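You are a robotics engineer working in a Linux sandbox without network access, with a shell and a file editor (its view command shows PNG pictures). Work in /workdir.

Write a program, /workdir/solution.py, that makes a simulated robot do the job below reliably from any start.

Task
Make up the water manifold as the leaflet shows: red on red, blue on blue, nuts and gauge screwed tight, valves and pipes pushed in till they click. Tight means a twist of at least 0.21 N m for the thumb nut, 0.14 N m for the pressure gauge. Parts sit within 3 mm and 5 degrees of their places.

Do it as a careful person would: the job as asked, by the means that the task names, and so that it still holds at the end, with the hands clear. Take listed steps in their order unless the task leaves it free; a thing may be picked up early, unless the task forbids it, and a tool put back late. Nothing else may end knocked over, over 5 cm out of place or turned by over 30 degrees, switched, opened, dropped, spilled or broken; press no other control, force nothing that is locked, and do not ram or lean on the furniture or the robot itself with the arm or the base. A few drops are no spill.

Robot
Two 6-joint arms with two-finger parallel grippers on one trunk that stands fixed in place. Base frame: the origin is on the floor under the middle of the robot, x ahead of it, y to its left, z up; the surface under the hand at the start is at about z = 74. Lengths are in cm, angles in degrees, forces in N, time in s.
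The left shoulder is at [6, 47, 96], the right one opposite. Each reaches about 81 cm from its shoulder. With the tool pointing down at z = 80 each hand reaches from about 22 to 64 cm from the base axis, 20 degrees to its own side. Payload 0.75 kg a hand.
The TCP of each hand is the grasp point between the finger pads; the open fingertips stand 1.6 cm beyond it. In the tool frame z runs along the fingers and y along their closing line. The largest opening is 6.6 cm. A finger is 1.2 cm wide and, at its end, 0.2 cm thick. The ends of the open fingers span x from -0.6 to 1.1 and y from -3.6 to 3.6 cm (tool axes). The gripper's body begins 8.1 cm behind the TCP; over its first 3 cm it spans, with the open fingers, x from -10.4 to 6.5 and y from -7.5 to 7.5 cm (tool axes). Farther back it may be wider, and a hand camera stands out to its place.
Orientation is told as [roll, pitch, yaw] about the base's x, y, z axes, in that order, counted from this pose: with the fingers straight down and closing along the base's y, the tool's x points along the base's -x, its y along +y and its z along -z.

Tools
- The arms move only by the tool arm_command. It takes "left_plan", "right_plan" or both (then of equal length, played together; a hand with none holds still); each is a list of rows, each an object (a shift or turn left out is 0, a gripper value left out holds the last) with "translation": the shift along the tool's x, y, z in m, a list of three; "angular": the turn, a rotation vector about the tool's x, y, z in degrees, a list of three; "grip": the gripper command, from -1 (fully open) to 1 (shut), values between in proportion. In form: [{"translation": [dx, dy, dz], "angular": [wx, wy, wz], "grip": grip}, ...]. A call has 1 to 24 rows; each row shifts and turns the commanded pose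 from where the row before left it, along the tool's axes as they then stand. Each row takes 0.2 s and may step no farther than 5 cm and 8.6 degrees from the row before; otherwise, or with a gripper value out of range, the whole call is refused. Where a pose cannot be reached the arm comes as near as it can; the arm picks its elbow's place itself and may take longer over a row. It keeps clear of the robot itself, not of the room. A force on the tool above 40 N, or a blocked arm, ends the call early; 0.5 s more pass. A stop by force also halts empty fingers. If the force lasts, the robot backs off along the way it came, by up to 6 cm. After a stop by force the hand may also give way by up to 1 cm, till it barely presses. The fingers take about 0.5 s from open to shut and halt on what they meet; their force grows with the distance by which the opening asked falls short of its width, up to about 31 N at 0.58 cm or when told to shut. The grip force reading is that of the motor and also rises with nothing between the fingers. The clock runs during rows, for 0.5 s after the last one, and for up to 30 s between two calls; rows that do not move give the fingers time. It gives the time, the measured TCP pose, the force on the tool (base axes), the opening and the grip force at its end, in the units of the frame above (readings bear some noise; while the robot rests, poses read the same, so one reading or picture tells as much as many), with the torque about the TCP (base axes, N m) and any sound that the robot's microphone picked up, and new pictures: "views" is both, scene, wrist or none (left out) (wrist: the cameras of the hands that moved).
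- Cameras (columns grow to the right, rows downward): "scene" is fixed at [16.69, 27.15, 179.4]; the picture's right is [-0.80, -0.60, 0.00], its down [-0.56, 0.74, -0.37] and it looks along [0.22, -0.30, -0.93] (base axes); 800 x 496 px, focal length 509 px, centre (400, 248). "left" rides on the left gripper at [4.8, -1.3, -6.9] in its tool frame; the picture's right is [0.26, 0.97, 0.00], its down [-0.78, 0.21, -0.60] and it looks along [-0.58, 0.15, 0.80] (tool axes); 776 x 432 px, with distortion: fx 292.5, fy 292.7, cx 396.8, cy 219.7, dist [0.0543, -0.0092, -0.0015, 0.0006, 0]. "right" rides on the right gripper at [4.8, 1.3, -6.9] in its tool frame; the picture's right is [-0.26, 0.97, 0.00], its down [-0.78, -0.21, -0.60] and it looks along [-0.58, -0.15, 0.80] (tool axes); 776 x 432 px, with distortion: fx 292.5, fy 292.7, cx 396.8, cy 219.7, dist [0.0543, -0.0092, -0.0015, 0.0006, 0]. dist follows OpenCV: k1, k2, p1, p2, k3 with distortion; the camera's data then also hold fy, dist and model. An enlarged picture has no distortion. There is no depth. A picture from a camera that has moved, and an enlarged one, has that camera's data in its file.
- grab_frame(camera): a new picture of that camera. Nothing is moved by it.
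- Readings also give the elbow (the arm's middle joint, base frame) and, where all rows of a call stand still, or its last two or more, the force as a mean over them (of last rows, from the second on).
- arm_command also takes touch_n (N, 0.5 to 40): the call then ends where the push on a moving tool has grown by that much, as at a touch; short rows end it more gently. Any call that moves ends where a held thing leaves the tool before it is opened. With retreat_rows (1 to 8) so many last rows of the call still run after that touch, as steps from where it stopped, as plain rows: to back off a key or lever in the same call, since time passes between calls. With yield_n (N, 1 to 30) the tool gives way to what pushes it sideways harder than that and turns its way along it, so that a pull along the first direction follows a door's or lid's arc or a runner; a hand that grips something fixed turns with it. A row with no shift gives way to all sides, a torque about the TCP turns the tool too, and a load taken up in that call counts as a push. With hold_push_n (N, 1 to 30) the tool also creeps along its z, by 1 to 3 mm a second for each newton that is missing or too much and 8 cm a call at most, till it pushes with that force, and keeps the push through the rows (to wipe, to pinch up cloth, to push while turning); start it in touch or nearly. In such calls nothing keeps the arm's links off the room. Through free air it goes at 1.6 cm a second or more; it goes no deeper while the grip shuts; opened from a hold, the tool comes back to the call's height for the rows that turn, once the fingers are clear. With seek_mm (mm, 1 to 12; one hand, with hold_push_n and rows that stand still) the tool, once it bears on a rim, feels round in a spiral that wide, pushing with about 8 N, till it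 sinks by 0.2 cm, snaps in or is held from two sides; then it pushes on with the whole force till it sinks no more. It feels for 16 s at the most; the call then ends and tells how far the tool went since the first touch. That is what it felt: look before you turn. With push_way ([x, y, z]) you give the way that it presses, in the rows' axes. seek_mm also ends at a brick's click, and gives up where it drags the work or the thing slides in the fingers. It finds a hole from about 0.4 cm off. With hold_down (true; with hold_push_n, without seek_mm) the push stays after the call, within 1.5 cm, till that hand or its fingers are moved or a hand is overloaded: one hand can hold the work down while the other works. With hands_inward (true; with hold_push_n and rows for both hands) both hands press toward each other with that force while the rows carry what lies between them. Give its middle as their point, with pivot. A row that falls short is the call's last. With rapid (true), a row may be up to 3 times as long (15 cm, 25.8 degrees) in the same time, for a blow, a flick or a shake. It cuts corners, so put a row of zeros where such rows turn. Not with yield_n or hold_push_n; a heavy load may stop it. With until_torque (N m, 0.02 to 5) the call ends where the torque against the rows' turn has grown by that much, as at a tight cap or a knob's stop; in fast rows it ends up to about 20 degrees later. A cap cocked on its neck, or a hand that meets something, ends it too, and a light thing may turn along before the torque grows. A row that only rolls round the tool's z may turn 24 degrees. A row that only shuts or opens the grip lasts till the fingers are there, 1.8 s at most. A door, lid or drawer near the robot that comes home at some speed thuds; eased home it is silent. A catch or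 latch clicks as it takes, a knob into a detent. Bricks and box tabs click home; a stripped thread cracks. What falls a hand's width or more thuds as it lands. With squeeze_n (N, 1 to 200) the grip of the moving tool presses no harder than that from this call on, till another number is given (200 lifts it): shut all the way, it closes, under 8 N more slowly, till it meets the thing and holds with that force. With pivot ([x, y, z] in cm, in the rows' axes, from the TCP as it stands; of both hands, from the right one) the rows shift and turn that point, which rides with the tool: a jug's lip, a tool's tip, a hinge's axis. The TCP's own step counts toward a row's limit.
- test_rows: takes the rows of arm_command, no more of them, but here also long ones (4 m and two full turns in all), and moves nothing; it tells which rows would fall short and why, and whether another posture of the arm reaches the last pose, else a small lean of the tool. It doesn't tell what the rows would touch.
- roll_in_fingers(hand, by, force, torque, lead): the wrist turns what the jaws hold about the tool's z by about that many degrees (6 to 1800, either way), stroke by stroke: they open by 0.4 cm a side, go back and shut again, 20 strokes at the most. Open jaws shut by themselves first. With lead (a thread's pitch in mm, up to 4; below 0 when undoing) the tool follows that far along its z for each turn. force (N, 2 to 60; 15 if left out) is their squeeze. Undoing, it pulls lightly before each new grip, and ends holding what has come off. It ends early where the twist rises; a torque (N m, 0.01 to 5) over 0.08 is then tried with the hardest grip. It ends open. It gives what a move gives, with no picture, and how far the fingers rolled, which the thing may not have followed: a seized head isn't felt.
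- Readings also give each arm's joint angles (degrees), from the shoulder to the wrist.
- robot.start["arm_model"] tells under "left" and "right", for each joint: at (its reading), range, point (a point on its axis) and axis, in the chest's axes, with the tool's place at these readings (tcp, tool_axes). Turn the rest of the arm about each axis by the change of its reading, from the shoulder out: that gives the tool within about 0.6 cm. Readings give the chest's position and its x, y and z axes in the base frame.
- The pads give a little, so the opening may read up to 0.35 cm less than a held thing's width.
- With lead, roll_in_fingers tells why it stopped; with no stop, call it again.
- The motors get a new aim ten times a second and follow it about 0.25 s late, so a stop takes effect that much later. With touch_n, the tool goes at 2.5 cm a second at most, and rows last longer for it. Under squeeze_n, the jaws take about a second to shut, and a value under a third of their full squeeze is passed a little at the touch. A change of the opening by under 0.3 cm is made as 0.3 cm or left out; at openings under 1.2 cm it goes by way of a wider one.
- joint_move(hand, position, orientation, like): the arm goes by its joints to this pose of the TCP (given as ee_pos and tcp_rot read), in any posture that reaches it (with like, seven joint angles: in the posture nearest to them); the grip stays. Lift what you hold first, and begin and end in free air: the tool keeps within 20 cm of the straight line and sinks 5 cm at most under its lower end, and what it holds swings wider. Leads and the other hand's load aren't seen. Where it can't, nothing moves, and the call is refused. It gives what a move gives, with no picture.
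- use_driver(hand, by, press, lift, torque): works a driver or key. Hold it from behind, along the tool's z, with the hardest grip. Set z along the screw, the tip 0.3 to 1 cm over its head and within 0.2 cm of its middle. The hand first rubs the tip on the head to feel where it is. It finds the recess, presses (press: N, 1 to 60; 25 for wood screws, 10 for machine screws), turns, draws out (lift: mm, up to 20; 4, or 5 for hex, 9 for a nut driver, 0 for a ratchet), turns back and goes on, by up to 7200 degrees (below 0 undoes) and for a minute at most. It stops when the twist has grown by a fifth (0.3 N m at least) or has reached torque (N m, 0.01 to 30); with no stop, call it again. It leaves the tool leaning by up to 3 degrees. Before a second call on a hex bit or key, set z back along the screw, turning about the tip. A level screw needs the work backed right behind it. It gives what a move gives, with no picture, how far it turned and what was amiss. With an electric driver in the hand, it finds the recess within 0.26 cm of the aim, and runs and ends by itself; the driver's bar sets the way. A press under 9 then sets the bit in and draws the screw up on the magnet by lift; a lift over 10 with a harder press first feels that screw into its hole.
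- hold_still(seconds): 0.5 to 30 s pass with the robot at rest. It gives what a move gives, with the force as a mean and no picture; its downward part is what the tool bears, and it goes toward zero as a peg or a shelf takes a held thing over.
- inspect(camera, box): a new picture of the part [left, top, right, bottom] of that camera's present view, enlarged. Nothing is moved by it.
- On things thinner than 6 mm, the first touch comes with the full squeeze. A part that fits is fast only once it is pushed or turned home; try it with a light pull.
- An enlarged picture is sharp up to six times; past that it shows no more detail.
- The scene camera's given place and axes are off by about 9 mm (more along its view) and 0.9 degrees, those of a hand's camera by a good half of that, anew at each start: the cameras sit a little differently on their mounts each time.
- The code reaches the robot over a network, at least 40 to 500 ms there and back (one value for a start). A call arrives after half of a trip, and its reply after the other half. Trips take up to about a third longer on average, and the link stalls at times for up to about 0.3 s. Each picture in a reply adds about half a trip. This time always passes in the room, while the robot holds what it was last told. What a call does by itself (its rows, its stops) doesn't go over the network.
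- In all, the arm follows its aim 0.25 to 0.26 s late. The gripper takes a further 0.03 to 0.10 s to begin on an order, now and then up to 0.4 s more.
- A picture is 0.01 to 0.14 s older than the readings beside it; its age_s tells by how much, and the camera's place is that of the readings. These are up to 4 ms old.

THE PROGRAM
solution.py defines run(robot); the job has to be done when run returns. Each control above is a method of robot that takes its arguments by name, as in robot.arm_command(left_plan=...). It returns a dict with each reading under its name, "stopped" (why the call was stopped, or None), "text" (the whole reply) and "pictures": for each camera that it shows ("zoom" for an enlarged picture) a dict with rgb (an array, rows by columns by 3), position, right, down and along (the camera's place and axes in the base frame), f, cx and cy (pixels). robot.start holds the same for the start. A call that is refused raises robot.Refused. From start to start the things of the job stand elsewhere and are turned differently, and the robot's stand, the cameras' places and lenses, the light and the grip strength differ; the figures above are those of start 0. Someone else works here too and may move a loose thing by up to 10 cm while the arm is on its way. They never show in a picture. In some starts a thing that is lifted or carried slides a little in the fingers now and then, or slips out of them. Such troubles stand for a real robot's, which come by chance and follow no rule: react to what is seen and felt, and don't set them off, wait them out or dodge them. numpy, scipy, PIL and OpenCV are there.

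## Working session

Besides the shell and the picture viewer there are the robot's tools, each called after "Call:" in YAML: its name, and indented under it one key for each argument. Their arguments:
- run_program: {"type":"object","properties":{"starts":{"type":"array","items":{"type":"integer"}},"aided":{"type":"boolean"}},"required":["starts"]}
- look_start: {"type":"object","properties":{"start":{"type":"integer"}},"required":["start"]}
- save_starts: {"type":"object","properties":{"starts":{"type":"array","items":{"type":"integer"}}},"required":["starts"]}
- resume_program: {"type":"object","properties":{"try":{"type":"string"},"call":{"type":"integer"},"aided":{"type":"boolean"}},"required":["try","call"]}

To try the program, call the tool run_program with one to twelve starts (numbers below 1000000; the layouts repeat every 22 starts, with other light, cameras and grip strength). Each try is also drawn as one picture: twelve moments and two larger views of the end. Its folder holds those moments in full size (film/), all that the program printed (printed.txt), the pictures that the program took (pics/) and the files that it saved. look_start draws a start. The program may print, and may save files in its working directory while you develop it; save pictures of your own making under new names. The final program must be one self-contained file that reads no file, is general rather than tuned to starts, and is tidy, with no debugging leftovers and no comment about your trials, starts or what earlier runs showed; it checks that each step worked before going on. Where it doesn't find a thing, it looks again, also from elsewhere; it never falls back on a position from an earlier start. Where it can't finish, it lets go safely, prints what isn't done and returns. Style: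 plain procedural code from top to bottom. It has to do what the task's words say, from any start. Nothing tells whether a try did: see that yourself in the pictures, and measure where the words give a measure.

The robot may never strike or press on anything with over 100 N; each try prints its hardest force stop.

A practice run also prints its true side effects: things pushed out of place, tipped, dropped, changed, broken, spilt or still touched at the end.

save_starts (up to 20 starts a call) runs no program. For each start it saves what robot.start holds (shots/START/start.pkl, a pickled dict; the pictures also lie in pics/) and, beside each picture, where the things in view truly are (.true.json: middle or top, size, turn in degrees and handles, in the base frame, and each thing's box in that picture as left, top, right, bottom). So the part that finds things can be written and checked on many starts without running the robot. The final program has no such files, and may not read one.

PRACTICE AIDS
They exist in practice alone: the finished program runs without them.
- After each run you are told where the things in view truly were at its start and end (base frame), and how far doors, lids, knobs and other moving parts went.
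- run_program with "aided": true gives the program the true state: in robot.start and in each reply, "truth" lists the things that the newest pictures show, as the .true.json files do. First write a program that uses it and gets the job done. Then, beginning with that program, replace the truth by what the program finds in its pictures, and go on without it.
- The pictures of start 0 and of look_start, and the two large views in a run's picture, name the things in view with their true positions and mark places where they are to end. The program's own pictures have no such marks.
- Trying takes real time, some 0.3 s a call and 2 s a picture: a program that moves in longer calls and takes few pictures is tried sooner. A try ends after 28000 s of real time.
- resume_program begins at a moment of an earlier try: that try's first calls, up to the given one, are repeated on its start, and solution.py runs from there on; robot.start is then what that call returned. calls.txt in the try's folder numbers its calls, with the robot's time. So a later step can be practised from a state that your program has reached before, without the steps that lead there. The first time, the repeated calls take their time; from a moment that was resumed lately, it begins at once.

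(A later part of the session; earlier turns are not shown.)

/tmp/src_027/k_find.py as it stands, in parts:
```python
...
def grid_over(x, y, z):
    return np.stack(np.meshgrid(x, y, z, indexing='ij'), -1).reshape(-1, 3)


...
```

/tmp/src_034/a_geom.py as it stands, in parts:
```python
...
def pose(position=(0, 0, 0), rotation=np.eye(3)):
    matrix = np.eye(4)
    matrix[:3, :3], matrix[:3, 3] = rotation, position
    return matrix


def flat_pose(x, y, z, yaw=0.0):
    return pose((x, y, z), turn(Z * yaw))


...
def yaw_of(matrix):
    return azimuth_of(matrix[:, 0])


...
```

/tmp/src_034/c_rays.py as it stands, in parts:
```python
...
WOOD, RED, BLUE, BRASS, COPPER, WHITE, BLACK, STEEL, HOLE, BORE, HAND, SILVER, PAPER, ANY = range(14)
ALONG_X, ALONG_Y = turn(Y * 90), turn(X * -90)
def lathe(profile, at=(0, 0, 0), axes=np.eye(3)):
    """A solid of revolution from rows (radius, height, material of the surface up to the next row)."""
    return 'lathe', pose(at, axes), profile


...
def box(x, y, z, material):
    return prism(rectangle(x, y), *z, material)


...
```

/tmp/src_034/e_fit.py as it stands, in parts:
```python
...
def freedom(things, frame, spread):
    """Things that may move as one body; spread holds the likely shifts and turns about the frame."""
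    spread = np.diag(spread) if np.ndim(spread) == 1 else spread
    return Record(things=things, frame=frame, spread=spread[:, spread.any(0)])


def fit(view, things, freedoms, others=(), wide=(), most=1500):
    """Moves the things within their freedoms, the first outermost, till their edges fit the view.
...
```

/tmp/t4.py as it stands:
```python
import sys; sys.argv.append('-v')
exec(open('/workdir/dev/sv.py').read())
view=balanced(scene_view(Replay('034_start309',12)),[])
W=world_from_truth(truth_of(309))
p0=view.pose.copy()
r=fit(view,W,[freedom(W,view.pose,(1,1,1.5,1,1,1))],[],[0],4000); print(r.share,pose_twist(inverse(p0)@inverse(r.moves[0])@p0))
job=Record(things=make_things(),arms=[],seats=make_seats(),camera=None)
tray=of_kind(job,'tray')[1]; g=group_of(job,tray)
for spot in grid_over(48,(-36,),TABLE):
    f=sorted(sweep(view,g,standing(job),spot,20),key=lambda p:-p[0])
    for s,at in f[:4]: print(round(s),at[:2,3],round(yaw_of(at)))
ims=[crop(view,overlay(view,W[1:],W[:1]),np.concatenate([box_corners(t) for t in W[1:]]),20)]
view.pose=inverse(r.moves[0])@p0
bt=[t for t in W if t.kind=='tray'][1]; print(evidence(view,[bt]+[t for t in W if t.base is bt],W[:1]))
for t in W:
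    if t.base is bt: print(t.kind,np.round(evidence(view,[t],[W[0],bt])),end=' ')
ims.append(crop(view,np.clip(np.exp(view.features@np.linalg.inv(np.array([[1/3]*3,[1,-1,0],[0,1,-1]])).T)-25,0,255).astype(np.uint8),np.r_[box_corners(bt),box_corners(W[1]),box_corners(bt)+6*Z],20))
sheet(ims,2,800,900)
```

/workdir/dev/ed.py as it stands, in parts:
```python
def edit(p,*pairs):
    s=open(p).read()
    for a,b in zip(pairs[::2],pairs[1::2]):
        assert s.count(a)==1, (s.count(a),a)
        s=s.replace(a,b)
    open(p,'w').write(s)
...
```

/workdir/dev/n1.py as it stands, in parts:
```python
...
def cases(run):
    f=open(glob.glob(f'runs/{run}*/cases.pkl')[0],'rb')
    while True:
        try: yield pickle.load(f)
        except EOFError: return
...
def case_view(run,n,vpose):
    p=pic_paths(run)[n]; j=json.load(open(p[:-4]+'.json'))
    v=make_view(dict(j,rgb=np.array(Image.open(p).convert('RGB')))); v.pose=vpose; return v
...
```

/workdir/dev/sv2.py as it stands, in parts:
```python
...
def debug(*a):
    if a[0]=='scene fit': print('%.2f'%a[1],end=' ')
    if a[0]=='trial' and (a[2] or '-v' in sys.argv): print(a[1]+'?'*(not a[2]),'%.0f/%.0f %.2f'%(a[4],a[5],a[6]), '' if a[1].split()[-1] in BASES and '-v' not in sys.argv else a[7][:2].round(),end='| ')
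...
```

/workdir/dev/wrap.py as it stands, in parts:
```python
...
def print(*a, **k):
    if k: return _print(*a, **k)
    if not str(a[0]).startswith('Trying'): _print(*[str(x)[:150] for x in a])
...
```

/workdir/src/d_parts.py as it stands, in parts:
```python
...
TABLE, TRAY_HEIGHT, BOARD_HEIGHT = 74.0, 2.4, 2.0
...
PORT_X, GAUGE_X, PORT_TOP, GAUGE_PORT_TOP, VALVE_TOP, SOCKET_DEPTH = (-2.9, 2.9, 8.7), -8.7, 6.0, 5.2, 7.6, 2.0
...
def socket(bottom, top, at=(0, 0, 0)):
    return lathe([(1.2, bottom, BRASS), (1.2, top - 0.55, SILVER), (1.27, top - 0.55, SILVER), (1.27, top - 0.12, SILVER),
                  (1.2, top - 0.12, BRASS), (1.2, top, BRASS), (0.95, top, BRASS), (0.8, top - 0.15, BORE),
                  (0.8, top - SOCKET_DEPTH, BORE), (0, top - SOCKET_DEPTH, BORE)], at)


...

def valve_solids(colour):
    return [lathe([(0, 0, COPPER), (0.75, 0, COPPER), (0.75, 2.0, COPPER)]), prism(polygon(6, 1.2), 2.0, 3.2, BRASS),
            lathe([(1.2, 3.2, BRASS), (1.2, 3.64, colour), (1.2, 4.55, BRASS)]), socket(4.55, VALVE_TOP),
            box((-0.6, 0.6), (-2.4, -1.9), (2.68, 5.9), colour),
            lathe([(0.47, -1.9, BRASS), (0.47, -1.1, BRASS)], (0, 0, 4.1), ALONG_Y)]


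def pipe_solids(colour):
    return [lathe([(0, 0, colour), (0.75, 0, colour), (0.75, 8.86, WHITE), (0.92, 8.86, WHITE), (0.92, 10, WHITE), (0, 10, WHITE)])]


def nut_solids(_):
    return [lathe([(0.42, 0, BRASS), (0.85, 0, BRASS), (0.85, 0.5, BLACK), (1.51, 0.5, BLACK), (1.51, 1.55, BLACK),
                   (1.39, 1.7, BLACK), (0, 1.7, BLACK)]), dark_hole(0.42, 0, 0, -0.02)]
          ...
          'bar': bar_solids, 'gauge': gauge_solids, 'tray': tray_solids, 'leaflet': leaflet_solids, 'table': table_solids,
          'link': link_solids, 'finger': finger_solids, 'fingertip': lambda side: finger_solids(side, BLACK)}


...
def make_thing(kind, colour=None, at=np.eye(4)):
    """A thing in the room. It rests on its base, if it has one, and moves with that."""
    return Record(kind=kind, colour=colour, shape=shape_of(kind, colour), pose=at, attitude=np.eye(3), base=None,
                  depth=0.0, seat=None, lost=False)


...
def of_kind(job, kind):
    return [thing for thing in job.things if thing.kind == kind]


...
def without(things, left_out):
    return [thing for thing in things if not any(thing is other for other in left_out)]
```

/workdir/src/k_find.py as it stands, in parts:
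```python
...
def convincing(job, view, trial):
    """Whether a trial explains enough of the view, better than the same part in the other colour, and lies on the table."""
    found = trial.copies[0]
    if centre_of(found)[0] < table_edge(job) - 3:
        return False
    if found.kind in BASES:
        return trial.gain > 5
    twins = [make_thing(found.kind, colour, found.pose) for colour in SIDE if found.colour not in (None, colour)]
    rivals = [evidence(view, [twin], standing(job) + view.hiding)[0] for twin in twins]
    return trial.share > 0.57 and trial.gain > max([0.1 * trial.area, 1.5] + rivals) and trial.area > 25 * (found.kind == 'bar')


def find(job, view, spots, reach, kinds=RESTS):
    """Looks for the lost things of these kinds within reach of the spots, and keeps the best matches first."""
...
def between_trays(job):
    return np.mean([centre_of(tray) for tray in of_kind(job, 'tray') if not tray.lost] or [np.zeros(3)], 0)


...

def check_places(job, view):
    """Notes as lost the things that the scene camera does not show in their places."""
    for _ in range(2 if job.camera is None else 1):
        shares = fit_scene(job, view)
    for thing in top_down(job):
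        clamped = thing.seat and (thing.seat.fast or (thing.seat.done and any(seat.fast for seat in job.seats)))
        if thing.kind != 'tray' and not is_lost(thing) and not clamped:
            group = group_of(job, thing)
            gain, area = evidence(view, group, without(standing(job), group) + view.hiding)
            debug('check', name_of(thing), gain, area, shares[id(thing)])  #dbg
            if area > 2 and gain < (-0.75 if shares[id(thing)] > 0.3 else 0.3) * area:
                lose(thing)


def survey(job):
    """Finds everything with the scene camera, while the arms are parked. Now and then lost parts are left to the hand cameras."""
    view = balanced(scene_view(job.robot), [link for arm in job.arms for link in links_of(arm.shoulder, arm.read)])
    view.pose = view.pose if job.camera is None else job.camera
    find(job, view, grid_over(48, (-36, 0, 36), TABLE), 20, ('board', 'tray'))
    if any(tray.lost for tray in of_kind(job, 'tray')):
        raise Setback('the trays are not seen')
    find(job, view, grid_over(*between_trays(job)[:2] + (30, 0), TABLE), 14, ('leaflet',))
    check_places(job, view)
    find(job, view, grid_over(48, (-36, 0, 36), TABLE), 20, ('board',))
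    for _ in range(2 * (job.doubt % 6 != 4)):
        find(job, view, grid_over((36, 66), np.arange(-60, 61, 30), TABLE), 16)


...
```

View /workdir/view/a.png

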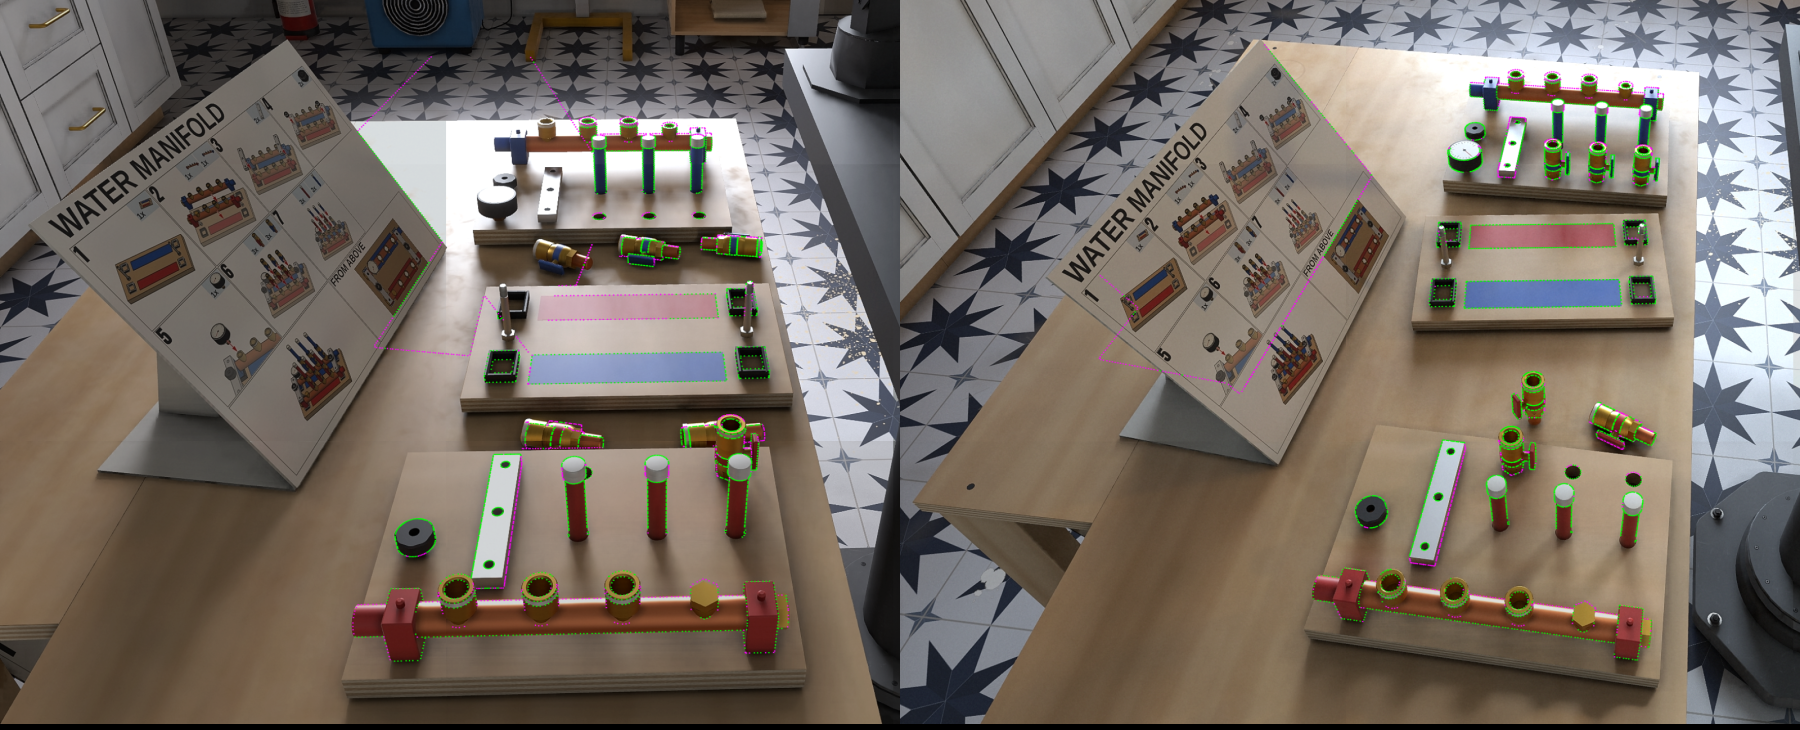

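```bash
cd /workdir && cat > /tmp/e.py <<'EOF'
exec(open('dev/ed.py').read())
edit('src/k_find.py',
"""    find(job, view, grid_over(*between_trays(job)[:2] + (30, 0), TABLE), 14, ('leaflet',))
    check_places(job, view)
    find(job, view, grid_over(48, (-36, 0, 36), TABLE), 20, ('board',))
""","""    check_places(job, view)
    find(job, view, grid_over(48, (-36, 0, 36), TABLE), 20, ('board',))
    find(job, view, grid_over(*between_trays(job)[:2] + (33, 0), TABLE), 12, ('leaflet',))
""",
"        return trial.gain > 5\n","        return trial.gain > 5 and (trial.share > 0.5 or found.kind != 'leaflet')\n")
edit('src/d_parts.py',
"""def valve_solids(colour):
    return [lathe([(0, 0, COPPER)""","""def body_solids(colour):
    return [lathe([(0, 0, COPPER)""",
"""socket(4.55, VALVE_TOP),
            box((-0.6, 0.6), (-2.4, -1.9), (2.68, 5.9), colour),
            lathe([(0.47, -1.9, BRASS), (0.47, -1.1, BRASS)], (0, 0, 4.1), ALONG_Y)]
""","""socket(4.55, VALVE_TOP),
            lathe([(0.47, -1.9, BRASS), (0.47, -1.1, BRASS)], (0, 0, 4.1), ALONG_Y)]


def handle_solids(colour):
    return [box((-0.6, 0.6), (-2.4, -1.9), (2.68, 5.9), colour)]


def valve_solids(colour):
    return body_solids(colour) + handle_solids(colour)
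""",
"          'link': link_solids, 'finger'","          'valve body': body_solids, 'handle': handle_solids, 'link': link_solids, 'finger'",
"finger_solids, 'fingertip'","finger_solids,\n          'fingertip'")
EOF
python3 /tmp/e.py; python3 - <<'EOF'
exec(open('/workdir/dev/t4.py').read())
for d in sorted(glob.glob('runs/03[34]*')):
    s=sorted(glob.glob(d+'/state_*.pkl'))
    if s:
        j=pickle.load(open(s[0],'rb')); l=of_kind(j,'leaflet')[0]
        if not l.lost: print((l.pose[:2,3]-between_trays(j)[:2]).round(),round(yaw_of(l.pose)),end='; ')
EOF
cat > dev/hs.py <<'EOF'
exec(open('/workdir/dev/n1.py').read())
import re
def handle_fit(view, valve, others, yaw):
    at=valve.pose @ flat_pose(0, 0, 0, yaw)
    handle = [make_thing('handle', valve.colour, at)]
    return fit(view, handle, [freedom(handle, at, (0.05,0.05,0.1,0,0,7))], others + [make_thing('valve body', valve.colour, at)], [0])
for run in sys.argv[1:]:
    run=os.path.basename(run)
    ns=[int(m[1]) for m in re.finditer(r'#(\d+) \S+ == put \w+ valve',open(f'runs/{run}/debug.txt').read())]
    print(run[4:],end=' ')
    for c in cases(run+'/' if 0 else run):
        if c[0] in ns and c[1] is None:
            view=case_view(run,c[0],c[2]); g=[make_thing(*t) for t in c[3]]; o=[make_thing(*t) for t in c[4]]
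            tip=(o[0].pose[:3,3]+o[1].pose[:3,3])/2
            v=min([t for t in g if t.kind=='valve'],key=lambda t:norm((t.pose[:3,3]-tip)[:2]))
            others=without(g,[v])+o
            r=handle_fit(view,v,others,0)
            rs=[handle_fit(view,v,others,y) for y in range(40,330,20)]; b=max(rs,key=lambda r:r.count*(r.share-.5))
            print('%d/%.2f/%.0f (%d/%.2f)'%(r.count,r.share,yaw_of(inverse(v.pose)@r.poses[0]),b.count,b.share),end=' ')
    print(flush=True)
EOF
(python3 dev/hs.py runs/034_start{310,314,315,319,321,323} > /tmp/o1 2>&1 & python3 dev/hs.py runs/034_start{327,308,313,316,320} runs/033_start52 > /tmp/o2 2>&1; wait); cat /tmp/o1 /tmp/o2
```

```text
Traceback (most recent call last):
  File "/workdir/dev/hs.py", line 1, in <module>
    exec(open('/workdir/dev/n1.py').read())
    ~~~~^^^^^^^^^^^^^^^^^^^^^^^^^^^^^^^^^^^
  File "<string>", line 1, in <module>
  File "<string>", line 5, in <module>
  File "dev/aid.py", line 56, in <module>
    SHAPES = {id(shape_of(k, c)): (k, c) for k in SOLIDS if k != 'link' for c in ((RED, BLUE) if k in ('header', 'valve', 'pipe', 'tray') else (-1, 1) if 'finger' in k else (None,))}
                 ~~~~~~~~^^^^^^
  File "src/d_parts.py", line 139, in shape_of
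    return make_shape(SOLIDS[kind](colour))
  File "src/c_rays.py", line 60, in make_shape
    return Record(bands=np.array(bands).reshape(-1, 11), planes=planes, materials=np.array(materials, int),
                                                                                  ~~~~~~~~^^^^^^^^^^^^^^^^
TypeError: int() argument must be a string, a bytes-like object or a real number, not 'NoneType'
Traceback (most recent call last):
  File "/workdir/dev/hs.py", line 1, in <module>
    exec(open('/workdir/dev/n1.py').read())
    ~~~~^^^^^^^^^^^^^^^^^^^^^^^^^^^^^^^^^^^
  File "<string>", line 1, in <module>
  File "<string>", line 5, in <module>
  File "dev/aid.py", line 56, in <module>
    SHAPES = {id(shape_of(k, c)): (k, c) for k in SOLIDS if k != 'link' for c in ((RED, BLUE) if k in ('header', 'valve', 'pipe', 'tray') else (-1, 1) if 'finger' in k else (None,))}
                 ~~~~~~~~^^^^^^
  File "src/d_parts.py", line 139, in shape_of
    return make_shape(SOLIDS[kind](colour))
  File "src/c_rays.py", line 60, in make_shape
    return Record(bands=np.array(bands).reshape(-1, 11), planes=planes, materials=np.array(materials, int),
                                                                                  ~~~~~~~~^^^^^^^^^^^^^^^^
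TypeError: int() argument must be a string, a bytes-like object or a real number, not 'NoneType'Traceback (most recent call last):
  File "<stdin>", line 1, in <module>
  File "<string>", line 1, in <module>
  File "<string>", line 5, in <module>
  File "dev/aid.py", line 56, in <module>
    SHAPES = {id(shape_of(k, c)): (k, c) for k in SOLIDS if k != 'link' for c in ((RED, BLUE) if k in ('header', 'valve', 'pipe', 'tray') else (-1, 1) if 'finger' in k else (None,))}
                 ~~~~~~~~^^^^^^
  File "src/d_parts.py", line 139, in shape_of
    return make_shape(SOLIDS[kind](colour))
  File "src/c_rays.py", line 60, in make_shape
    return Record(bands=np.array(bands).reshape(-1, 11), planes=planes, materials=np.array(materials, int),
                                                                                  ~~~~~~~~^^^^^^^^^^^^^^^^
TypeError: int() argument must be a string, a bytes-like object or a real number, not 'NoneType'
```

```bash
cd /workdir && ls src dev && wc -l src/*.py && sed -n 45,70p dev/aid.py && cat dev/build.sh && cat dev/hs.py
```

```text
dev:
P.json
aid.py
ba.py
build.sh
c1.py
c2.py
cams.py
cg.py
cg2.py
cg3.py
cg4.py
cg5.py
dl.sh
e10.py
e11.py
e12.py
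e13.py
e14.py
e8.py
e9.py
ed.py
gs.py
hs.py
ins.py
lib.py
lib2.py
m1.py
m2.py
m3.py
m4.py
m5.py
m6.py
m7.py
m8.py
mont.py
n1.py
pshapes.py
rl.py
s2.py
sk.py
sv.py
sv2.py
t0.py
t1.py
t2.py
t3.py
t4.py
tl.py
tr.py
ts.py
vm.sh
vy.py
vy2.py
w0.py
wg.py
wrap.py
x0.py
x_body.py
x_res.py
z1.py
z2.py
z3.py

src:
a_geom.py
b_arm_model.py
c_rays.py
d_parts.py
e_fit.py
g_room.py
h_hands.py
i_plan.py
j_skills.py
k_find.py
l_board.py
m_main.py
    93 src/a_geom.py
    52 src/b_arm_model.py
   121 src/c_rays.py
   202 src/d_parts.py
   217 src/e_fit.py
    98 src/g_room.py
   392 src/h_hands.py
   328 src/i_plan.py
   469 src/j_skills.py
   318 src/k_find.py
   200 src/l_board.py
   110 src/m_main.py
  2600 total
def fmt(a):
    if isinstance(a, float): return '%.2f' % a
    return str(a)
def debug(*a):
    p = PROXY[0]
    print(f'#{p.n} {p.t:.0f}s' if p else '', *map(fmt, a), file=DBG, flush=True)
def say(*a):
    p = PROXY[0]
    debug('==', *a)
    if a[0] == 'SETBACK': SETBACKS.append(f'#{p.n} {str(a[1])[:60]}' if p else '')
SETBACKS = []
SHAPES = {id(shape_of(k, c)): (k, c) for k in SOLIDS if k != 'link' for c in ((RED, BLUE) if k in ('header', 'valve', 'pipe', 'tray') else (-1, 1) if 'finger' in k else (None,))}
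def snap(view, group, others=(), more=None):
    if PROXY[0]:
        raw = view.rgb
        with open('cases.pkl', 'ab') as f: pickle.dump((PROXY[0].n, more, view.pose, [(getattr(t, 'kind', None) or SHAPES[id(t.shape)][0], getattr(t, 'colour', None) or SHAPES[id(t.shape)][1], t.pose) for t in group], [(t.kind, t.colour, t.pose) for t in others], LOG[-1][2].get('truth')), f)
        if more: view.rgb = getattr(view, 'drawn', raw)
        view.drawn = overlay(view, group, others); view.rgb = raw
        cv2.imwrite(f'v{PROXY[0].n:04d}.jpg', view.drawn[..., ::-1], [1, 85])
def save_state(job):
    r, job.robot = job.robot, None
    pickle.dump(job, open(f'state_{r.n}.pkl', 'wb')); job.robot = r
def load_state(robot, path):
    job = pickle.load(open('/workdir/runs/' + path, 'rb')); job.robot = robot; job.heard = ''
    robot.n = int(path.split('_')[-1][:-4])
    for t in job.things: t.shape = shape_of(t.kind, t.colour); t.pose = pose(t.pose[:3, 3], Rotation.from_matrix(t.pose[:3, :3]).as_matrix())
#!/bin/bash
# usage: build.sh [extra dev files...]
cd /workdir; cat src/*.py "$@" > solution.py; python3 -c "import ast;ast.parse(open('/workdir/solution.py').read())" && wc -l solution.py
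exec(open('/workdir/dev/n1.py').read())
import re
def handle_fit(view, valve, others, yaw):
    at=valve.pose @ flat_pose(0, 0, 0, yaw)
    handle = [make_thing('handle', valve.colour, at)]
    return fit(view, handle, [freedom(handle, at, (0.05,0.05,0.1,0,0,7))], others + [make_thing('valve body', valve.colour, at)], [0])
for run in sys.argv[1:]:
    run=os.path.basename(run)
    ns=[int(m[1]) for m in re.finditer(r'#(\d+) \S+ == put \w+ valve',open(f'runs/{run}/debug.txt').read())]
    print(run[4:],end=' ')
    for c in cases(run+'/' if 0 else run):
        if c[0] in ns and c[1] is None:
            view=case_view(run,c[0],c[2]); g=[make_thing(*t) for t in c[3]]; o=[make_thing(*t) for t in c[4]]
            tip=(o[0].pose[:3,3]+o[1].pose[:3,3])/2
            v=min([t for t in g if t.kind=='valve'],key=lambda t:norm((t.pose[:3,3]-tip)[:2]))
            others=without(g,[v])+o
            r=handle_fit(view,v,others,0)
            rs=[handle_fit(view,v,others,y) for y in range(40,330,20)]; b=max(rs,key=lambda r:r.count*(r.share-.5))
            print('%d/%.2f/%.0f (%d/%.2f)'%(r.count,r.share,yaw_of(inverse(v.pose)@r.poses[0]),b.count,b.share),end=' ')
    print(flush=True)
```

```bash
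cd /workdir && cat src/d_parts.py src/e_fit.py
```

```text
# ---------------------------------------------------------------- the kit and the hand

TABLE, TRAY_HEIGHT, BOARD_HEIGHT = 74.0, 2.4, 2.0
STUD_X, ROW_Y, STUD_TOP, BLOCK_HEIGHT = 12.8, 5.5, 8.7, 4.1
PORT_X, GAUGE_X, PORT_TOP, GAUGE_PORT_TOP, VALVE_TOP, SOCKET_DEPTH = (-2.9, 2.9, 8.7), -8.7, 6.0, 5.2, 7.6, 2.0
HANDLE_DIP = 16.0
SIDE = {RED: -1, BLUE: 1}
SUNK = {'valve': 2.0, 'pipe': 2.1, 'gauge': 1.0}
BASES = ('board', 'tray', 'leaflet')
TIGHT = {'nut': 0.21, 'gauge': 0.14}
NAMES = {RED: 'red ', BLUE: 'blue ', None: ''}


def socket(bottom, top, at=(0, 0, 0)):
    return lathe([(1.2, bottom, BRASS), (1.2, top - 0.55, SILVER), (1.27, top - 0.55, SILVER), (1.27, top - 0.12, SILVER),
                  (1.2, top - 0.12, BRASS), (1.2, top, BRASS), (0.95, top, BRASS), (0.8, top - 0.15, BORE),
                  (0.8, top - SOCKET_DEPTH, BORE), (0, top - SOCKET_DEPTH, BORE)], at)


def dark_hole(radius, x, y, top):
    return lathe([(radius, top + 0.01, HOLE), (0, top + 0.01, HOLE)], (x, y, 0))


def board_solids(_):
    top = BOARD_HEIGHT
    solids = [box((-16.5, 16.5), (-10, 10), (0, top), WOOD)]
    solids += [box((-10, 10), (side * 3.125, side * 7.875), (top, top + 0.02), colour) for colour, side in SIDE.items()]
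    for x in (-STUD_X, STUD_X):
        solids += [lathe([(0.35, top, ANY), (0.35, STUD_TOP - 1.35, STEEL), (0.38, STUD_TOP - 1.3, STEEL),
                          (0.38, STUD_TOP - 0.2, STEEL), (0.27, STUD_TOP, STEEL), (0, STUD_TOP, STEEL)], (x, 0, 0)),
                   prism(polygon(6, 0.68), top, top + 0.6, ANY, (x, 0, 0))]
        for y in (-ROW_Y, ROW_Y):
            for side in (-1, 1):
                solids += [box((x - 1.52, x + 1.52), (y + side * 1.67, y + side * 2.0), (top, top + 0.94), BLACK),
                           box((x + side * 1.18, x + side * 1.52), (y - 2.0, y + 2.0), (top, top + 0.94), BLACK)]
    return solids


def header_solids(colour):
    axis = (0, 0, 2.6)
    solids = [lathe([(1.2, -11.75, COPPER), (1.2, 11.75, COPPER)], axis, ALONG_X),
              lathe([(1.1, 13.85, colour), (1.1, 16.1, colour), (0, 16.1, colour)], axis, ALONG_X),
              prism(polygon(6, 1.25, 30), -14.7, -13.85, BRASS, axis, ALONG_X)]
    for x in (-STUD_X, STUD_X):
        solids += [box((x - 1.06, x + 1.06), (-1.55, 1.55), (0, BLOCK_HEIGHT), colour),
                   lathe([(0.3, BLOCK_HEIGHT, colour), (0.3, 4.6, colour), (0.15, 4.8, colour), (0, 4.8, colour)], (x, 0, 0))]
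    solids += [socket(3.2, PORT_TOP, (x, 0, 0)) for x in PORT_X]
    if colour == RED:
        return solids + [prism(polygon(6, 1.1, 30), 3.4, 5.1, BRASS, (GAUGE_X, 0, 0))]
    top = GAUGE_PORT_TOP
    return solids + [lathe([(1.07, 3.2, BRASS), (1.07, top, BRASS), (0.77, top, BRASS), (0.65, top - 0.12, BORE),
                            (0.65, top - 1.2, BORE), (0, top - 1.2, BORE)], (GAUGE_X, 0, 0))]


def body_solids(colour):
    return [lathe([(0, 0, COPPER), (0.75, 0, COPPER), (0.75, 2.0, COPPER)]), prism(polygon(6, 1.2), 2.0, 3.2, BRASS),
            lathe([(1.2, 3.2, BRASS), (1.2, 3.64, colour), (1.2, 4.55, BRASS)]), socket(4.55, VALVE_TOP),
            lathe([(0.47, -1.9, BRASS), (0.47, -1.1, BRASS)], (0, 0, 4.1), ALONG_Y)]


def handle_solids(colour):
    return [box((-0.6, 0.6), (-2.4, -1.9), (2.68, 5.9), colour)]


def valve_solids(colour):
    return body_solids(colour) + handle_solids(colour)


def pipe_solids(colour):
    return [lathe([(0, 0, colour), (0.75, 0, colour), (0.75, 8.86, WHITE), (0.92, 8.86, WHITE), (0.92, 10, WHITE), (0, 10, WHITE)])]


def nut_solids(_):
    return [lathe([(0.42, 0, BRASS), (0.85, 0, BRASS), (0.85, 0.5, BLACK), (1.51, 0.5, BLACK), (1.51, 1.55, BLACK),
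                   (1.39, 1.7, BLACK), (0, 1.7, BLACK)]), dark_hole(0.42, 0, 0, -0.02)]


def bar_solids(_):
    holes = ((0.4, -ROW_Y), (0.46, 0), (0.4, ROW_Y))
    return [box((-1.2, 1.2), (-6.8, 6.8), (0, 1.2), STEEL)] + [dark_hole(r, 0, y, top) for r, y in holes for top in (-0.02, 1.2)]


def gauge_solids(_):
    return [lathe([(0, 0, BRASS), (0.54, 0, BRASS), (0.61, 0.07, BRASS), (0.61, 1.0, BRASS), (0.86, 1.0, BRASS),
                   (0.86, 2.17, BLACK), (2.25, 2.17, BLACK), (2.45, 2.37, BLACK), (2.45, 4.2, BLACK), (2.35, 4.3, BLACK),
                   (2.2, 4.31, WHITE), (0, 4.31, WHITE)])]


def tray_slots(colour):
    """Where a tray holds its parts, seen from its header's place: kind, pose, and whether it is a hole."""
    side, top = SIDE[colour], TRAY_HEIGHT
    slots = [('header', flat_pose(0, 0, top), False), ('bar', flat_pose(7.7, side * 11.5, top), False),
             ('nut', flat_pose(14, side * 9, top), False)]
    for x in (-12, -5.5, 1):
        slots += [('valve', flat_pose(x, side * 17, 0.4, -90), True), ('pipe', flat_pose(x, side * 10, 0.3), True)]
    return slots + [('gauge', flat_pose(14, side * 17, top - 1.0), True)] * (colour == BLUE)


def tray_solids(colour):
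    holes = [dark_hole(0.65 if kind == 'gauge' else 0.85, *slot[:2, 3], TRAY_HEIGHT)
             for kind, slot, hole in tray_slots(colour) if hole]
    return [box((-16.2, 16.8), (SIDE[colour] * -2.7, SIDE[colour] * 20.2), (0, TRAY_HEIGHT), WOOD)] + holes


def leaflet_solids(_):
    return [prism(rectangle((0, 0.3), (-21, 21)), 0, 26, PAPER, top_outline=rectangle((15.3, 15.6), (-21, 21))),
            box((0, 19), (-20, 20), (0, 0.3), PAPER)]


def table_solids(_):
    return [box((20, 110), (-85, 85), (-3, 0), WOOD)]


# A finger's cross-sections from its tip back: z, its least and greatest x, and its inner and outer face.
FINGER = np.array([(1.6, -0.16, 0.82, 0, 0.15), (-3.2, -1.89, 1.82, 0.46, 2.1), (-3.8, -2.1, 2.2, 0.52, 2.2),
                   (-4.6, -2.4, 3.0, 0.6, 2.6), (-5.9, -2.7, 3.0, 0.7, 2.6), (-8.1, -2.3, 2.5, 0.7, 2.6)])
PAD, CAMERA = np.array([0.2, 0, 0.7]), np.array([4.8, 0, -6.9])


def link_solids(size):
    radius, length = size
    return [lathe([(0, -4, HAND), (radius, -4, HAND), (radius, length + 2, HAND), (0, length + 2, HAND)])]


def finger_solids(side, tip_material=HAND):
    outlines = [rectangle(row[1:3], side * row[3:]) for row in FINGER]
    return [prism(outlines[i], FINGER[i, 0], FINGER[i + 1, 0], HAND if i else tip_material, top_outline=outlines[i + 1])
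            for i in range(len(FINGER) - 1)]


SOLIDS = {'board': board_solids, 'header': header_solids, 'valve': valve_solids, 'pipe': pipe_solids, 'nut': nut_solids,
          'bar': bar_solids, 'gauge': gauge_solids, 'tray': tray_solids, 'leaflet': leaflet_solids, 'table': table_solids,
          'valve body': body_solids, 'handle': handle_solids, 'link': link_solids, 'finger': finger_solids,
          'fingertip': lambda side: finger_solids(side, BLACK)}


@cache
def shape_of(kind, colour):
    return make_shape(SOLIDS[kind](colour))


def make_thing(kind, colour=None, at=np.eye(4)):
    """A thing in the room. It rests on its base, if it has one, and moves with that."""
    return Record(kind=kind, colour=colour, shape=shape_of(kind, colour), pose=at, attitude=np.eye(3), base=None,
                  depth=0.0, seat=None, lost=False)


def name_of(thing):
    return NAMES[thing.colour] + thing.kind


def centre_of(thing):
    return apply(thing.pose, (thing.shape.low + thing.shape.high) / 2)


def root_of(thing):
    return thing if thing.base is None else root_of(thing.base)


def is_lost(thing):
    return thing.lost or (thing.base is not None and is_lost(thing.base))


def lift_off(thing):
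    """Notes that a thing no longer rests where it did."""
    if thing.seat:
        thing.seat.part, thing.seat.fast, thing.seat.done = None, False, False
    thing.base, thing.seat = None, None


def lose(thing):
    """Notes that a thing has to be looked for, unless it is fast in its seat."""
    if not (thing.seat and thing.seat.fast):
        lift_off(thing)
        thing.lost = True


def come_to_rest(part, place):
    """Notes on what a part rests, how deep in it, and which way up."""
    part.base, part.depth, part.attitude, part.seat = place.base, place.depth, part.pose[:3, :3], place.seat
    if place.seat:
        place.seat.part = part


def rolled_down(at):
    """A lying valve's pose once it has rolled till its handle touches the ground."""
    dip = np.degrees(np.arctan2(at[2, 1], abs(at[2, 0])))
    return at @ flat_pose(0, 0, 0, np.copysign(1, at[2, 0]) * (dip - HANDLE_DIP))


def of_kind(job, kind):
    return [thing for thing in job.things if thing.kind == kind]


def index_of(things, thing):
    return next(index for index, other in enumerate(things) if other is thing)


def without(things, left_out):
    return [thing for thing in things if not any(thing is other for other in left_out)]


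# ---------------------------------------------------------------- fitting models to pictures

# For each material: its usual colour, and how much its lightness and its two hues vary (on a log scale).
LOOKS = {WOOD: ((186, 157, 121), (0.28, 0.04, 0.05)), RED: ((190, 60, 58), (0.3, 0.2, 0.1)),
         BLUE: ((60, 98, 180), (0.3, 0.13, 0.13)), BRASS: ((160, 120, 45), (0.45, 0.11, 0.2)),
         COPPER: ((172, 95, 55), (0.4, 0.16, 0.13)), WHITE: ((235, 235, 232), (0.22, 0.04, 0.04)),
         BLACK: ((50, 49, 48), (0.3, 0.05, 0.05)), STEEL: ((175, 173, 170), (0.4, 0.05, 0.05)),
         HOLE: ((50, 38, 27), (0.33, 0.1, 0.1)), BORE: ((72, 42, 8), (0.3, 0.13, 0.2)),
         HAND: ((50, 50, 50), (0.3, 0.05, 0.05)), SILVER: ((200, 190, 175), (0.35, 0.06, 0.08)),
         PAPER: ((188, 182, 172), (0.3, 0.04, 0.05)), ANY: ((186, 157, 121), (0.5, 0.2, 0.2))}
MODEL_FLAW = 0.025


def colour_features(rgb):
    """Lightness and two hues on a log scale, so that an edge looks alike in any light."""
    mix = np.array([[1 / 3, 1 / 3, 1 / 3], [1, -1, 0], [0, 1, -1]], np.float32)
    return np.log(np.asarray(rgb, np.float32) + 25) @ mix.T


COLOUR = colour_features([LOOKS[m][0] for m in sorted(LOOKS)])
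SPREAD = np.array([LOOKS[m][1] for m in sorted(LOOKS)])


def make_view(picture):
    """A pinhole view of a picture that the robot sent."""
    rgb, f, cx, cy = picture['rgb'], picture['f'], picture['cx'], picture['cy']
    valid = np.ones(rgb.shape[:2], np.uint8)
    if picture.get('dist') is not None:
        real = np.array([[f, 0, cx - 0.5], [0, picture.get('fy', f), cy - 0.5], [0, 0, 1]])
        ideal = np.array([[f, 0, cx - 0.5], [0, f, cy - 0.5], [0, 0, 1]])
        maps = cv2.initUndistortRectifyMap(real, np.array(picture['dist']), None, ideal, rgb.shape[1::-1], cv2.CV_32FC1)
        rgb = cv2.remap(rgb, *maps, cv2.INTER_LINEAR, borderMode=cv2.BORDER_REPLICATE)
        valid = cv2.remap(valid, *maps, cv2.INTER_NEAREST)
    axes = Rotation.from_matrix(np.c_[picture['right'], picture['down'], picture['along']]).as_matrix()
    return Record(rgb=rgb, features=colour_features(rgb), f=f, centre=np.array([cx - 0.5, cy - 0.5]),
                  pose=pose(picture['position'], axes), valid=valid)


def project(view, points):
    local = apply(inverse(view.pose), points)
    return view.centre + view.f * local[..., :2] / np.maximum(local[..., 2:], 1e-3)


def pixel_rays(view, pixels):
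    return unit(np.c_[(pixels - view.centre) / view.f, np.ones(len(pixels))]) @ view.pose[:3, :3].T


def in_view(view, pixels, margin=3):
    size = np.array(view.valid.shape[::-1])
    inside = ((pixels >= margin) & (pixels < size - margin)).all(-1)
    cell = np.clip(pixels, 0, size - 1).astype(int)
    return inside & (view.valid[cell[..., 1], cell[..., 0]] > 0)


def look_up(image, pixels):
    grid = np.ascontiguousarray(pixels, np.float32)
    return cv2.remap(image, grid, None, cv2.INTER_LINEAR, borderMode=cv2.BORDER_REPLICATE)


def visible_edges(view, group, others, most=1500, spacing=2.5):
    """Where the group's models say that one material meets another in the view, and how that edge should look."""
    eye, things = view.pose[:3, 3], list(group) + list(others)
    outlines = [outline_points(thing, eye) for thing in group]
    points, tangents = (np.concatenate(rows) for rows in zip(*outlines))
    owner = np.repeat(np.arange(len(group)), [len(rows[0]) for rows in outlines])
    pixels = project(view, points)
    along = project(view, points + 0.12 * tangents) - pixels
    length = norm(along, axis=1) + 1e-9
    normals = np.c_[along[:, 1], -along[:, 0]] / length[:, None]
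    share = np.minimum(length / spacing, 1) * in_view(view, pixels) * ((points - eye) @ view.pose[:3, 2] > 2)
    weight = np.bincount(owner, share, len(group))[owner] + 100
    share *= np.minimum(4 * most / weight ** 0.6 / max((share / weight ** 0.6).sum(), 1e-3), 1)
    keep = np.flatnonzero(np.diff(np.floor(np.cumsum(share)), prepend=0) > 0)

    def beside(offset):
        both = np.r_[pixels[keep] + offset * normals[keep], pixels[keep] - offset * normals[keep]]
        return [values.reshape(2, -1) for values in cast(things, eye, pixel_rays(view, both))]

    distance, sides, hit = beside(0.25)
    away = norm(points[keep] - eye, axis=1)
    good = (sides[0] != sides[1]) & ((sides != HAND).all(0) | (sides == WHITE).any(0)) & (hit == owner[keep]).any(0)
    good &= np.abs(distance.min(0) - away) < 0.15 + np.sqrt(away / view.f)
    keep, sides = keep[good], sides[:, good]
    good = (beside(1.8)[1] == sides).all(0)
    keep, sides = keep[good], sides[:, good]
    step = COLOUR[sides[0]] - COLOUR[sides[1]]
    weights = step / (SPREAD[sides[0]] ** 2 + SPREAD[sides[1]] ** 2 + np.array([0.1, 0.05, 0.05]) ** 2)
    contrast = (weights * step).sum(1)
    good = contrast > 1.5
    keep, weights = keep[good], weights[good] / contrast[good, None]
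    return Record(points=points[keep], pixels=pixels[keep], normals=normals[keep], weights=weights.astype(np.float32),
                  owner=owner[keep], index=keep, sides=sides[:, good])


def pixel_motion(view, points, frame):
    """How far each point moves in the picture for a unit of each shift and turn about the frame."""
    local = apply(inverse(view.pose), points)
    by_point = np.zeros((len(points), 2, 3))
    by_point[:, 0, 0] = by_point[:, 1, 1] = 1
    by_point[:, :, 2] = -local[:, :2] / local[:, 2:]
    by_point = by_point * (view.f / local[:, 2, None, None]) @ view.pose[:3, :3].T
    turns = [np.radians(np.cross(axis, points - frame[:3, 3])) for axis in frame[:3, :3].T]
    return np.concatenate([by_point @ frame[:3, :3], by_point @ np.stack(turns, 2)], 2)


def gradient_images(view, pixels, margin, blur):
    """The smoothed colour gradients around the pixels, scaled so that a full step reads 1, and their corner."""
    low = np.maximum(pixels.min(0) - margin, 0).astype(int)
    high = (pixels.max(0) + margin + 2).astype(int)
    smooth = cv2.GaussianBlur(view.features[low[1]:high[1], low[0]:high[0]], (0, 0), blur)
    scale = 2.5 * np.hypot(blur, 0.9) / 2
    return [cv2.Sobel(smooth, cv2.CV_32F, *order, ksize=1, scale=scale) for order in ((1, 0), (0, 1))], low


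def edge_strength(gradients, corner, pixels, normals, weights):
    """How much the picture looks like the expected edge at pixels (edges by trials by 2)."""
    across = sum(look_up(image, pixels - corner) * normals[:, axis, None, None].astype(np.float32)
                 for axis, image in enumerate(gradients))
    return np.einsum('ntc,nc->nt', across, weights)


def search(view, edges, members, free):
    """The amount of a freedom that lays its things' edges best on the picture, by narrowing random trials."""
    chosen = np.flatnonzero(members[edges.owner])
    size = free.spread.shape[1]
    if len(chosen) < 12:
        return np.zeros(size)
    chosen = chosen[np.linspace(0, len(chosen) - 1, min(260, len(chosen))).astype(int)]
    pixels, normals, weights = edges.pixels[chosen], edges.normals[chosen], edges.weights[chosen]
    motion = pixel_motion(view, edges.points[chosen], free.frame) @ free.spread
    random = np.random.default_rng(0)
    reach = np.sqrt(np.median((motion ** 2).sum((1, 2))))
    trials, blur = random.normal(size=(400 * size, size)), reach / 3.5
    trials[0] = 0
    while True:
        blur = max(blur, 1.0)
        gradients, corner = gradient_images(view, pixels, 3 * reach + 8, blur)
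        moved = pixels[:, None] + np.einsum('nij,tj->nti', motion, trials, optimize=True)
        strength = edge_strength(gradients, corner, moved, normals, weights)
        score = np.clip(strength, -0.15, 0.6).mean(0) - 0.004 * (trials ** 2).sum(1)
        best = trials[np.argsort(-score)[:25]]
        if blur <= 1.0:
            return best[0]
        blur /= 1.45
        sharpness = np.einsum('nij,nik->jk', motion, motion) / len(motion) / (0.7 * blur) ** 2 + 5 * np.eye(size)
        trials = np.r_[best, np.repeat(best, 24, 0) + random.multivariate_normal(np.zeros(size), inverse(sharpness), 600)]


def edge_offsets(view, edges, reach):
    """For each edge point, the offsets along its normal at which the picture has such an edge, and their strengths."""
    offsets = np.arange(-reach - 0.5, reach + 0.6, 0.5)
    gradients, corner = gradient_images(view, edges.pixels, reach + 6, 0.8)
    line = edges.pixels[:, None] + offsets[None, :, None] * edges.normals[:, None]
    strength = edge_strength(gradients, corner, line, edges.normals, edges.weights)
    before, middle, after = strength[:, :-2], strength[:, 1:-1], strength[:, 2:]
    peak = (middle >= before) & (middle > after) & (middle > 0.2)
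    fine = 0.25 * (before - after) / np.minimum(before - 2 * middle + after, -1e-6)
    return offsets[1:-1] + np.where(peak, fine, 0), np.where(peak, np.minimum(middle, 0.8), 0)


def freedom(things, frame, spread):
    """Things that may move as one body; spread holds the likely shifts and turns about the frame."""
    spread = np.diag(spread) if np.ndim(spread) == 1 else spread
    return Record(things=things, frame=frame, spread=spread[:, spread.any(0)])


def fit(view, things, freedoms, others=(), wide=(), most=1500):
    """Moves the things within their freedoms, the first outermost, till their edges fit the view.

    The freedoms listed in wide are searched first. The result tells each freedom's move and what stays uncertain
    of the first, and for each thing its pose, the number of its edge points in view and the share that was found.
    """
    members = np.array([[any(thing is member for member in free.things) for thing in things] for free in freedoms])
    ends = np.cumsum([free.spread.shape[1] for free in freedoms])
    parts = [slice(end - free.spread.shape[1], end) for end, free in zip(ends, freedoms)]
    amount, normal = np.zeros(ends[-1]), np.eye(ends[-1])
    counts, found = np.zeros(len(things)), np.zeros(len(things))

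    def placed():
        moves = [about(free.frame, free.spread @ amount[part]) for free, part in zip(freedoms, parts)]
        poses = np.array([thing.pose for thing in things])
        for move, inside in zip(moves[::-1], members[::-1]):
            poses[inside] = move @ poses[inside]
        return moves, poses

    def edges_now():
        return visible_edges(view, [Record(shape=thing.shape, pose=at) for thing, at in zip(things, placed()[1])], others, most)

    for index in wide:
        amount[parts[index]] = search(view, edges_now(), members[index], freedoms[index])
    for widths in ((3.0, 2.0, 1.5, 1.0), (1.5, 1.0, 0.8, 0.8)):
        edges = edges_now()
        if len(edges.points) < 12:
            break
        offsets, strengths = edge_offsets(view, edges, 2.5 * widths[0])
        slope = np.zeros((len(offsets), len(amount)))
        for free, part, inside, move in zip(freedoms, parts, members[:, edges.owner], placed()[0]):
            frame = pose(apply(move, free.frame[:3, 3]), free.frame[:3, :3])
            motion = pixel_motion(view, edges.points[inside], frame) @ free.spread
            slope[inside, part] = np.einsum('ni,nij->nj', edges.normals[inside], motion)
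        change = np.zeros(len(amount))
        flaw = MODEL_FLAW * view.f / norm(edges.points - view.pose[:3, 3], axis=1, keepdims=True)
        for width in np.hypot(np.repeat(widths, 2)[:, None, None], flaw):
            match = strengths * np.exp(-0.5 * ((offsets - (slope @ change)[:, None]) / width) ** 2)
            match /= (match.sum(1, keepdims=True) + 0.08) * (2 * width) ** 2
            normal = slope.T @ (slope * match.sum(1)[:, None]) + np.eye(len(amount))
            change = np.linalg.solve(normal, slope.T @ (match * offsets).sum(1) - amount)
        amount += change
        hit = ((np.abs(offsets - (slope @ change)[:, None]) < 1.2 + flaw) & (strengths > 0)).any(1)
        counts, found = np.bincount(edges.owner, minlength=len(things)), np.bincount(edges.owner, hit, len(things))
    moves, poses = placed()
    spread = freedoms[0].spread
    return Record(moves=moves, poses=poses, counts=counts, shares=found / np.maximum(counts, 1), count=counts.sum(),
                  share=found.sum() / max(counts.sum(), 1), strain=norm(amount[parts[0]]),
                  covariance=spread @ inverse(normal)[parts[0], parts[0]] @ spread.T)
```

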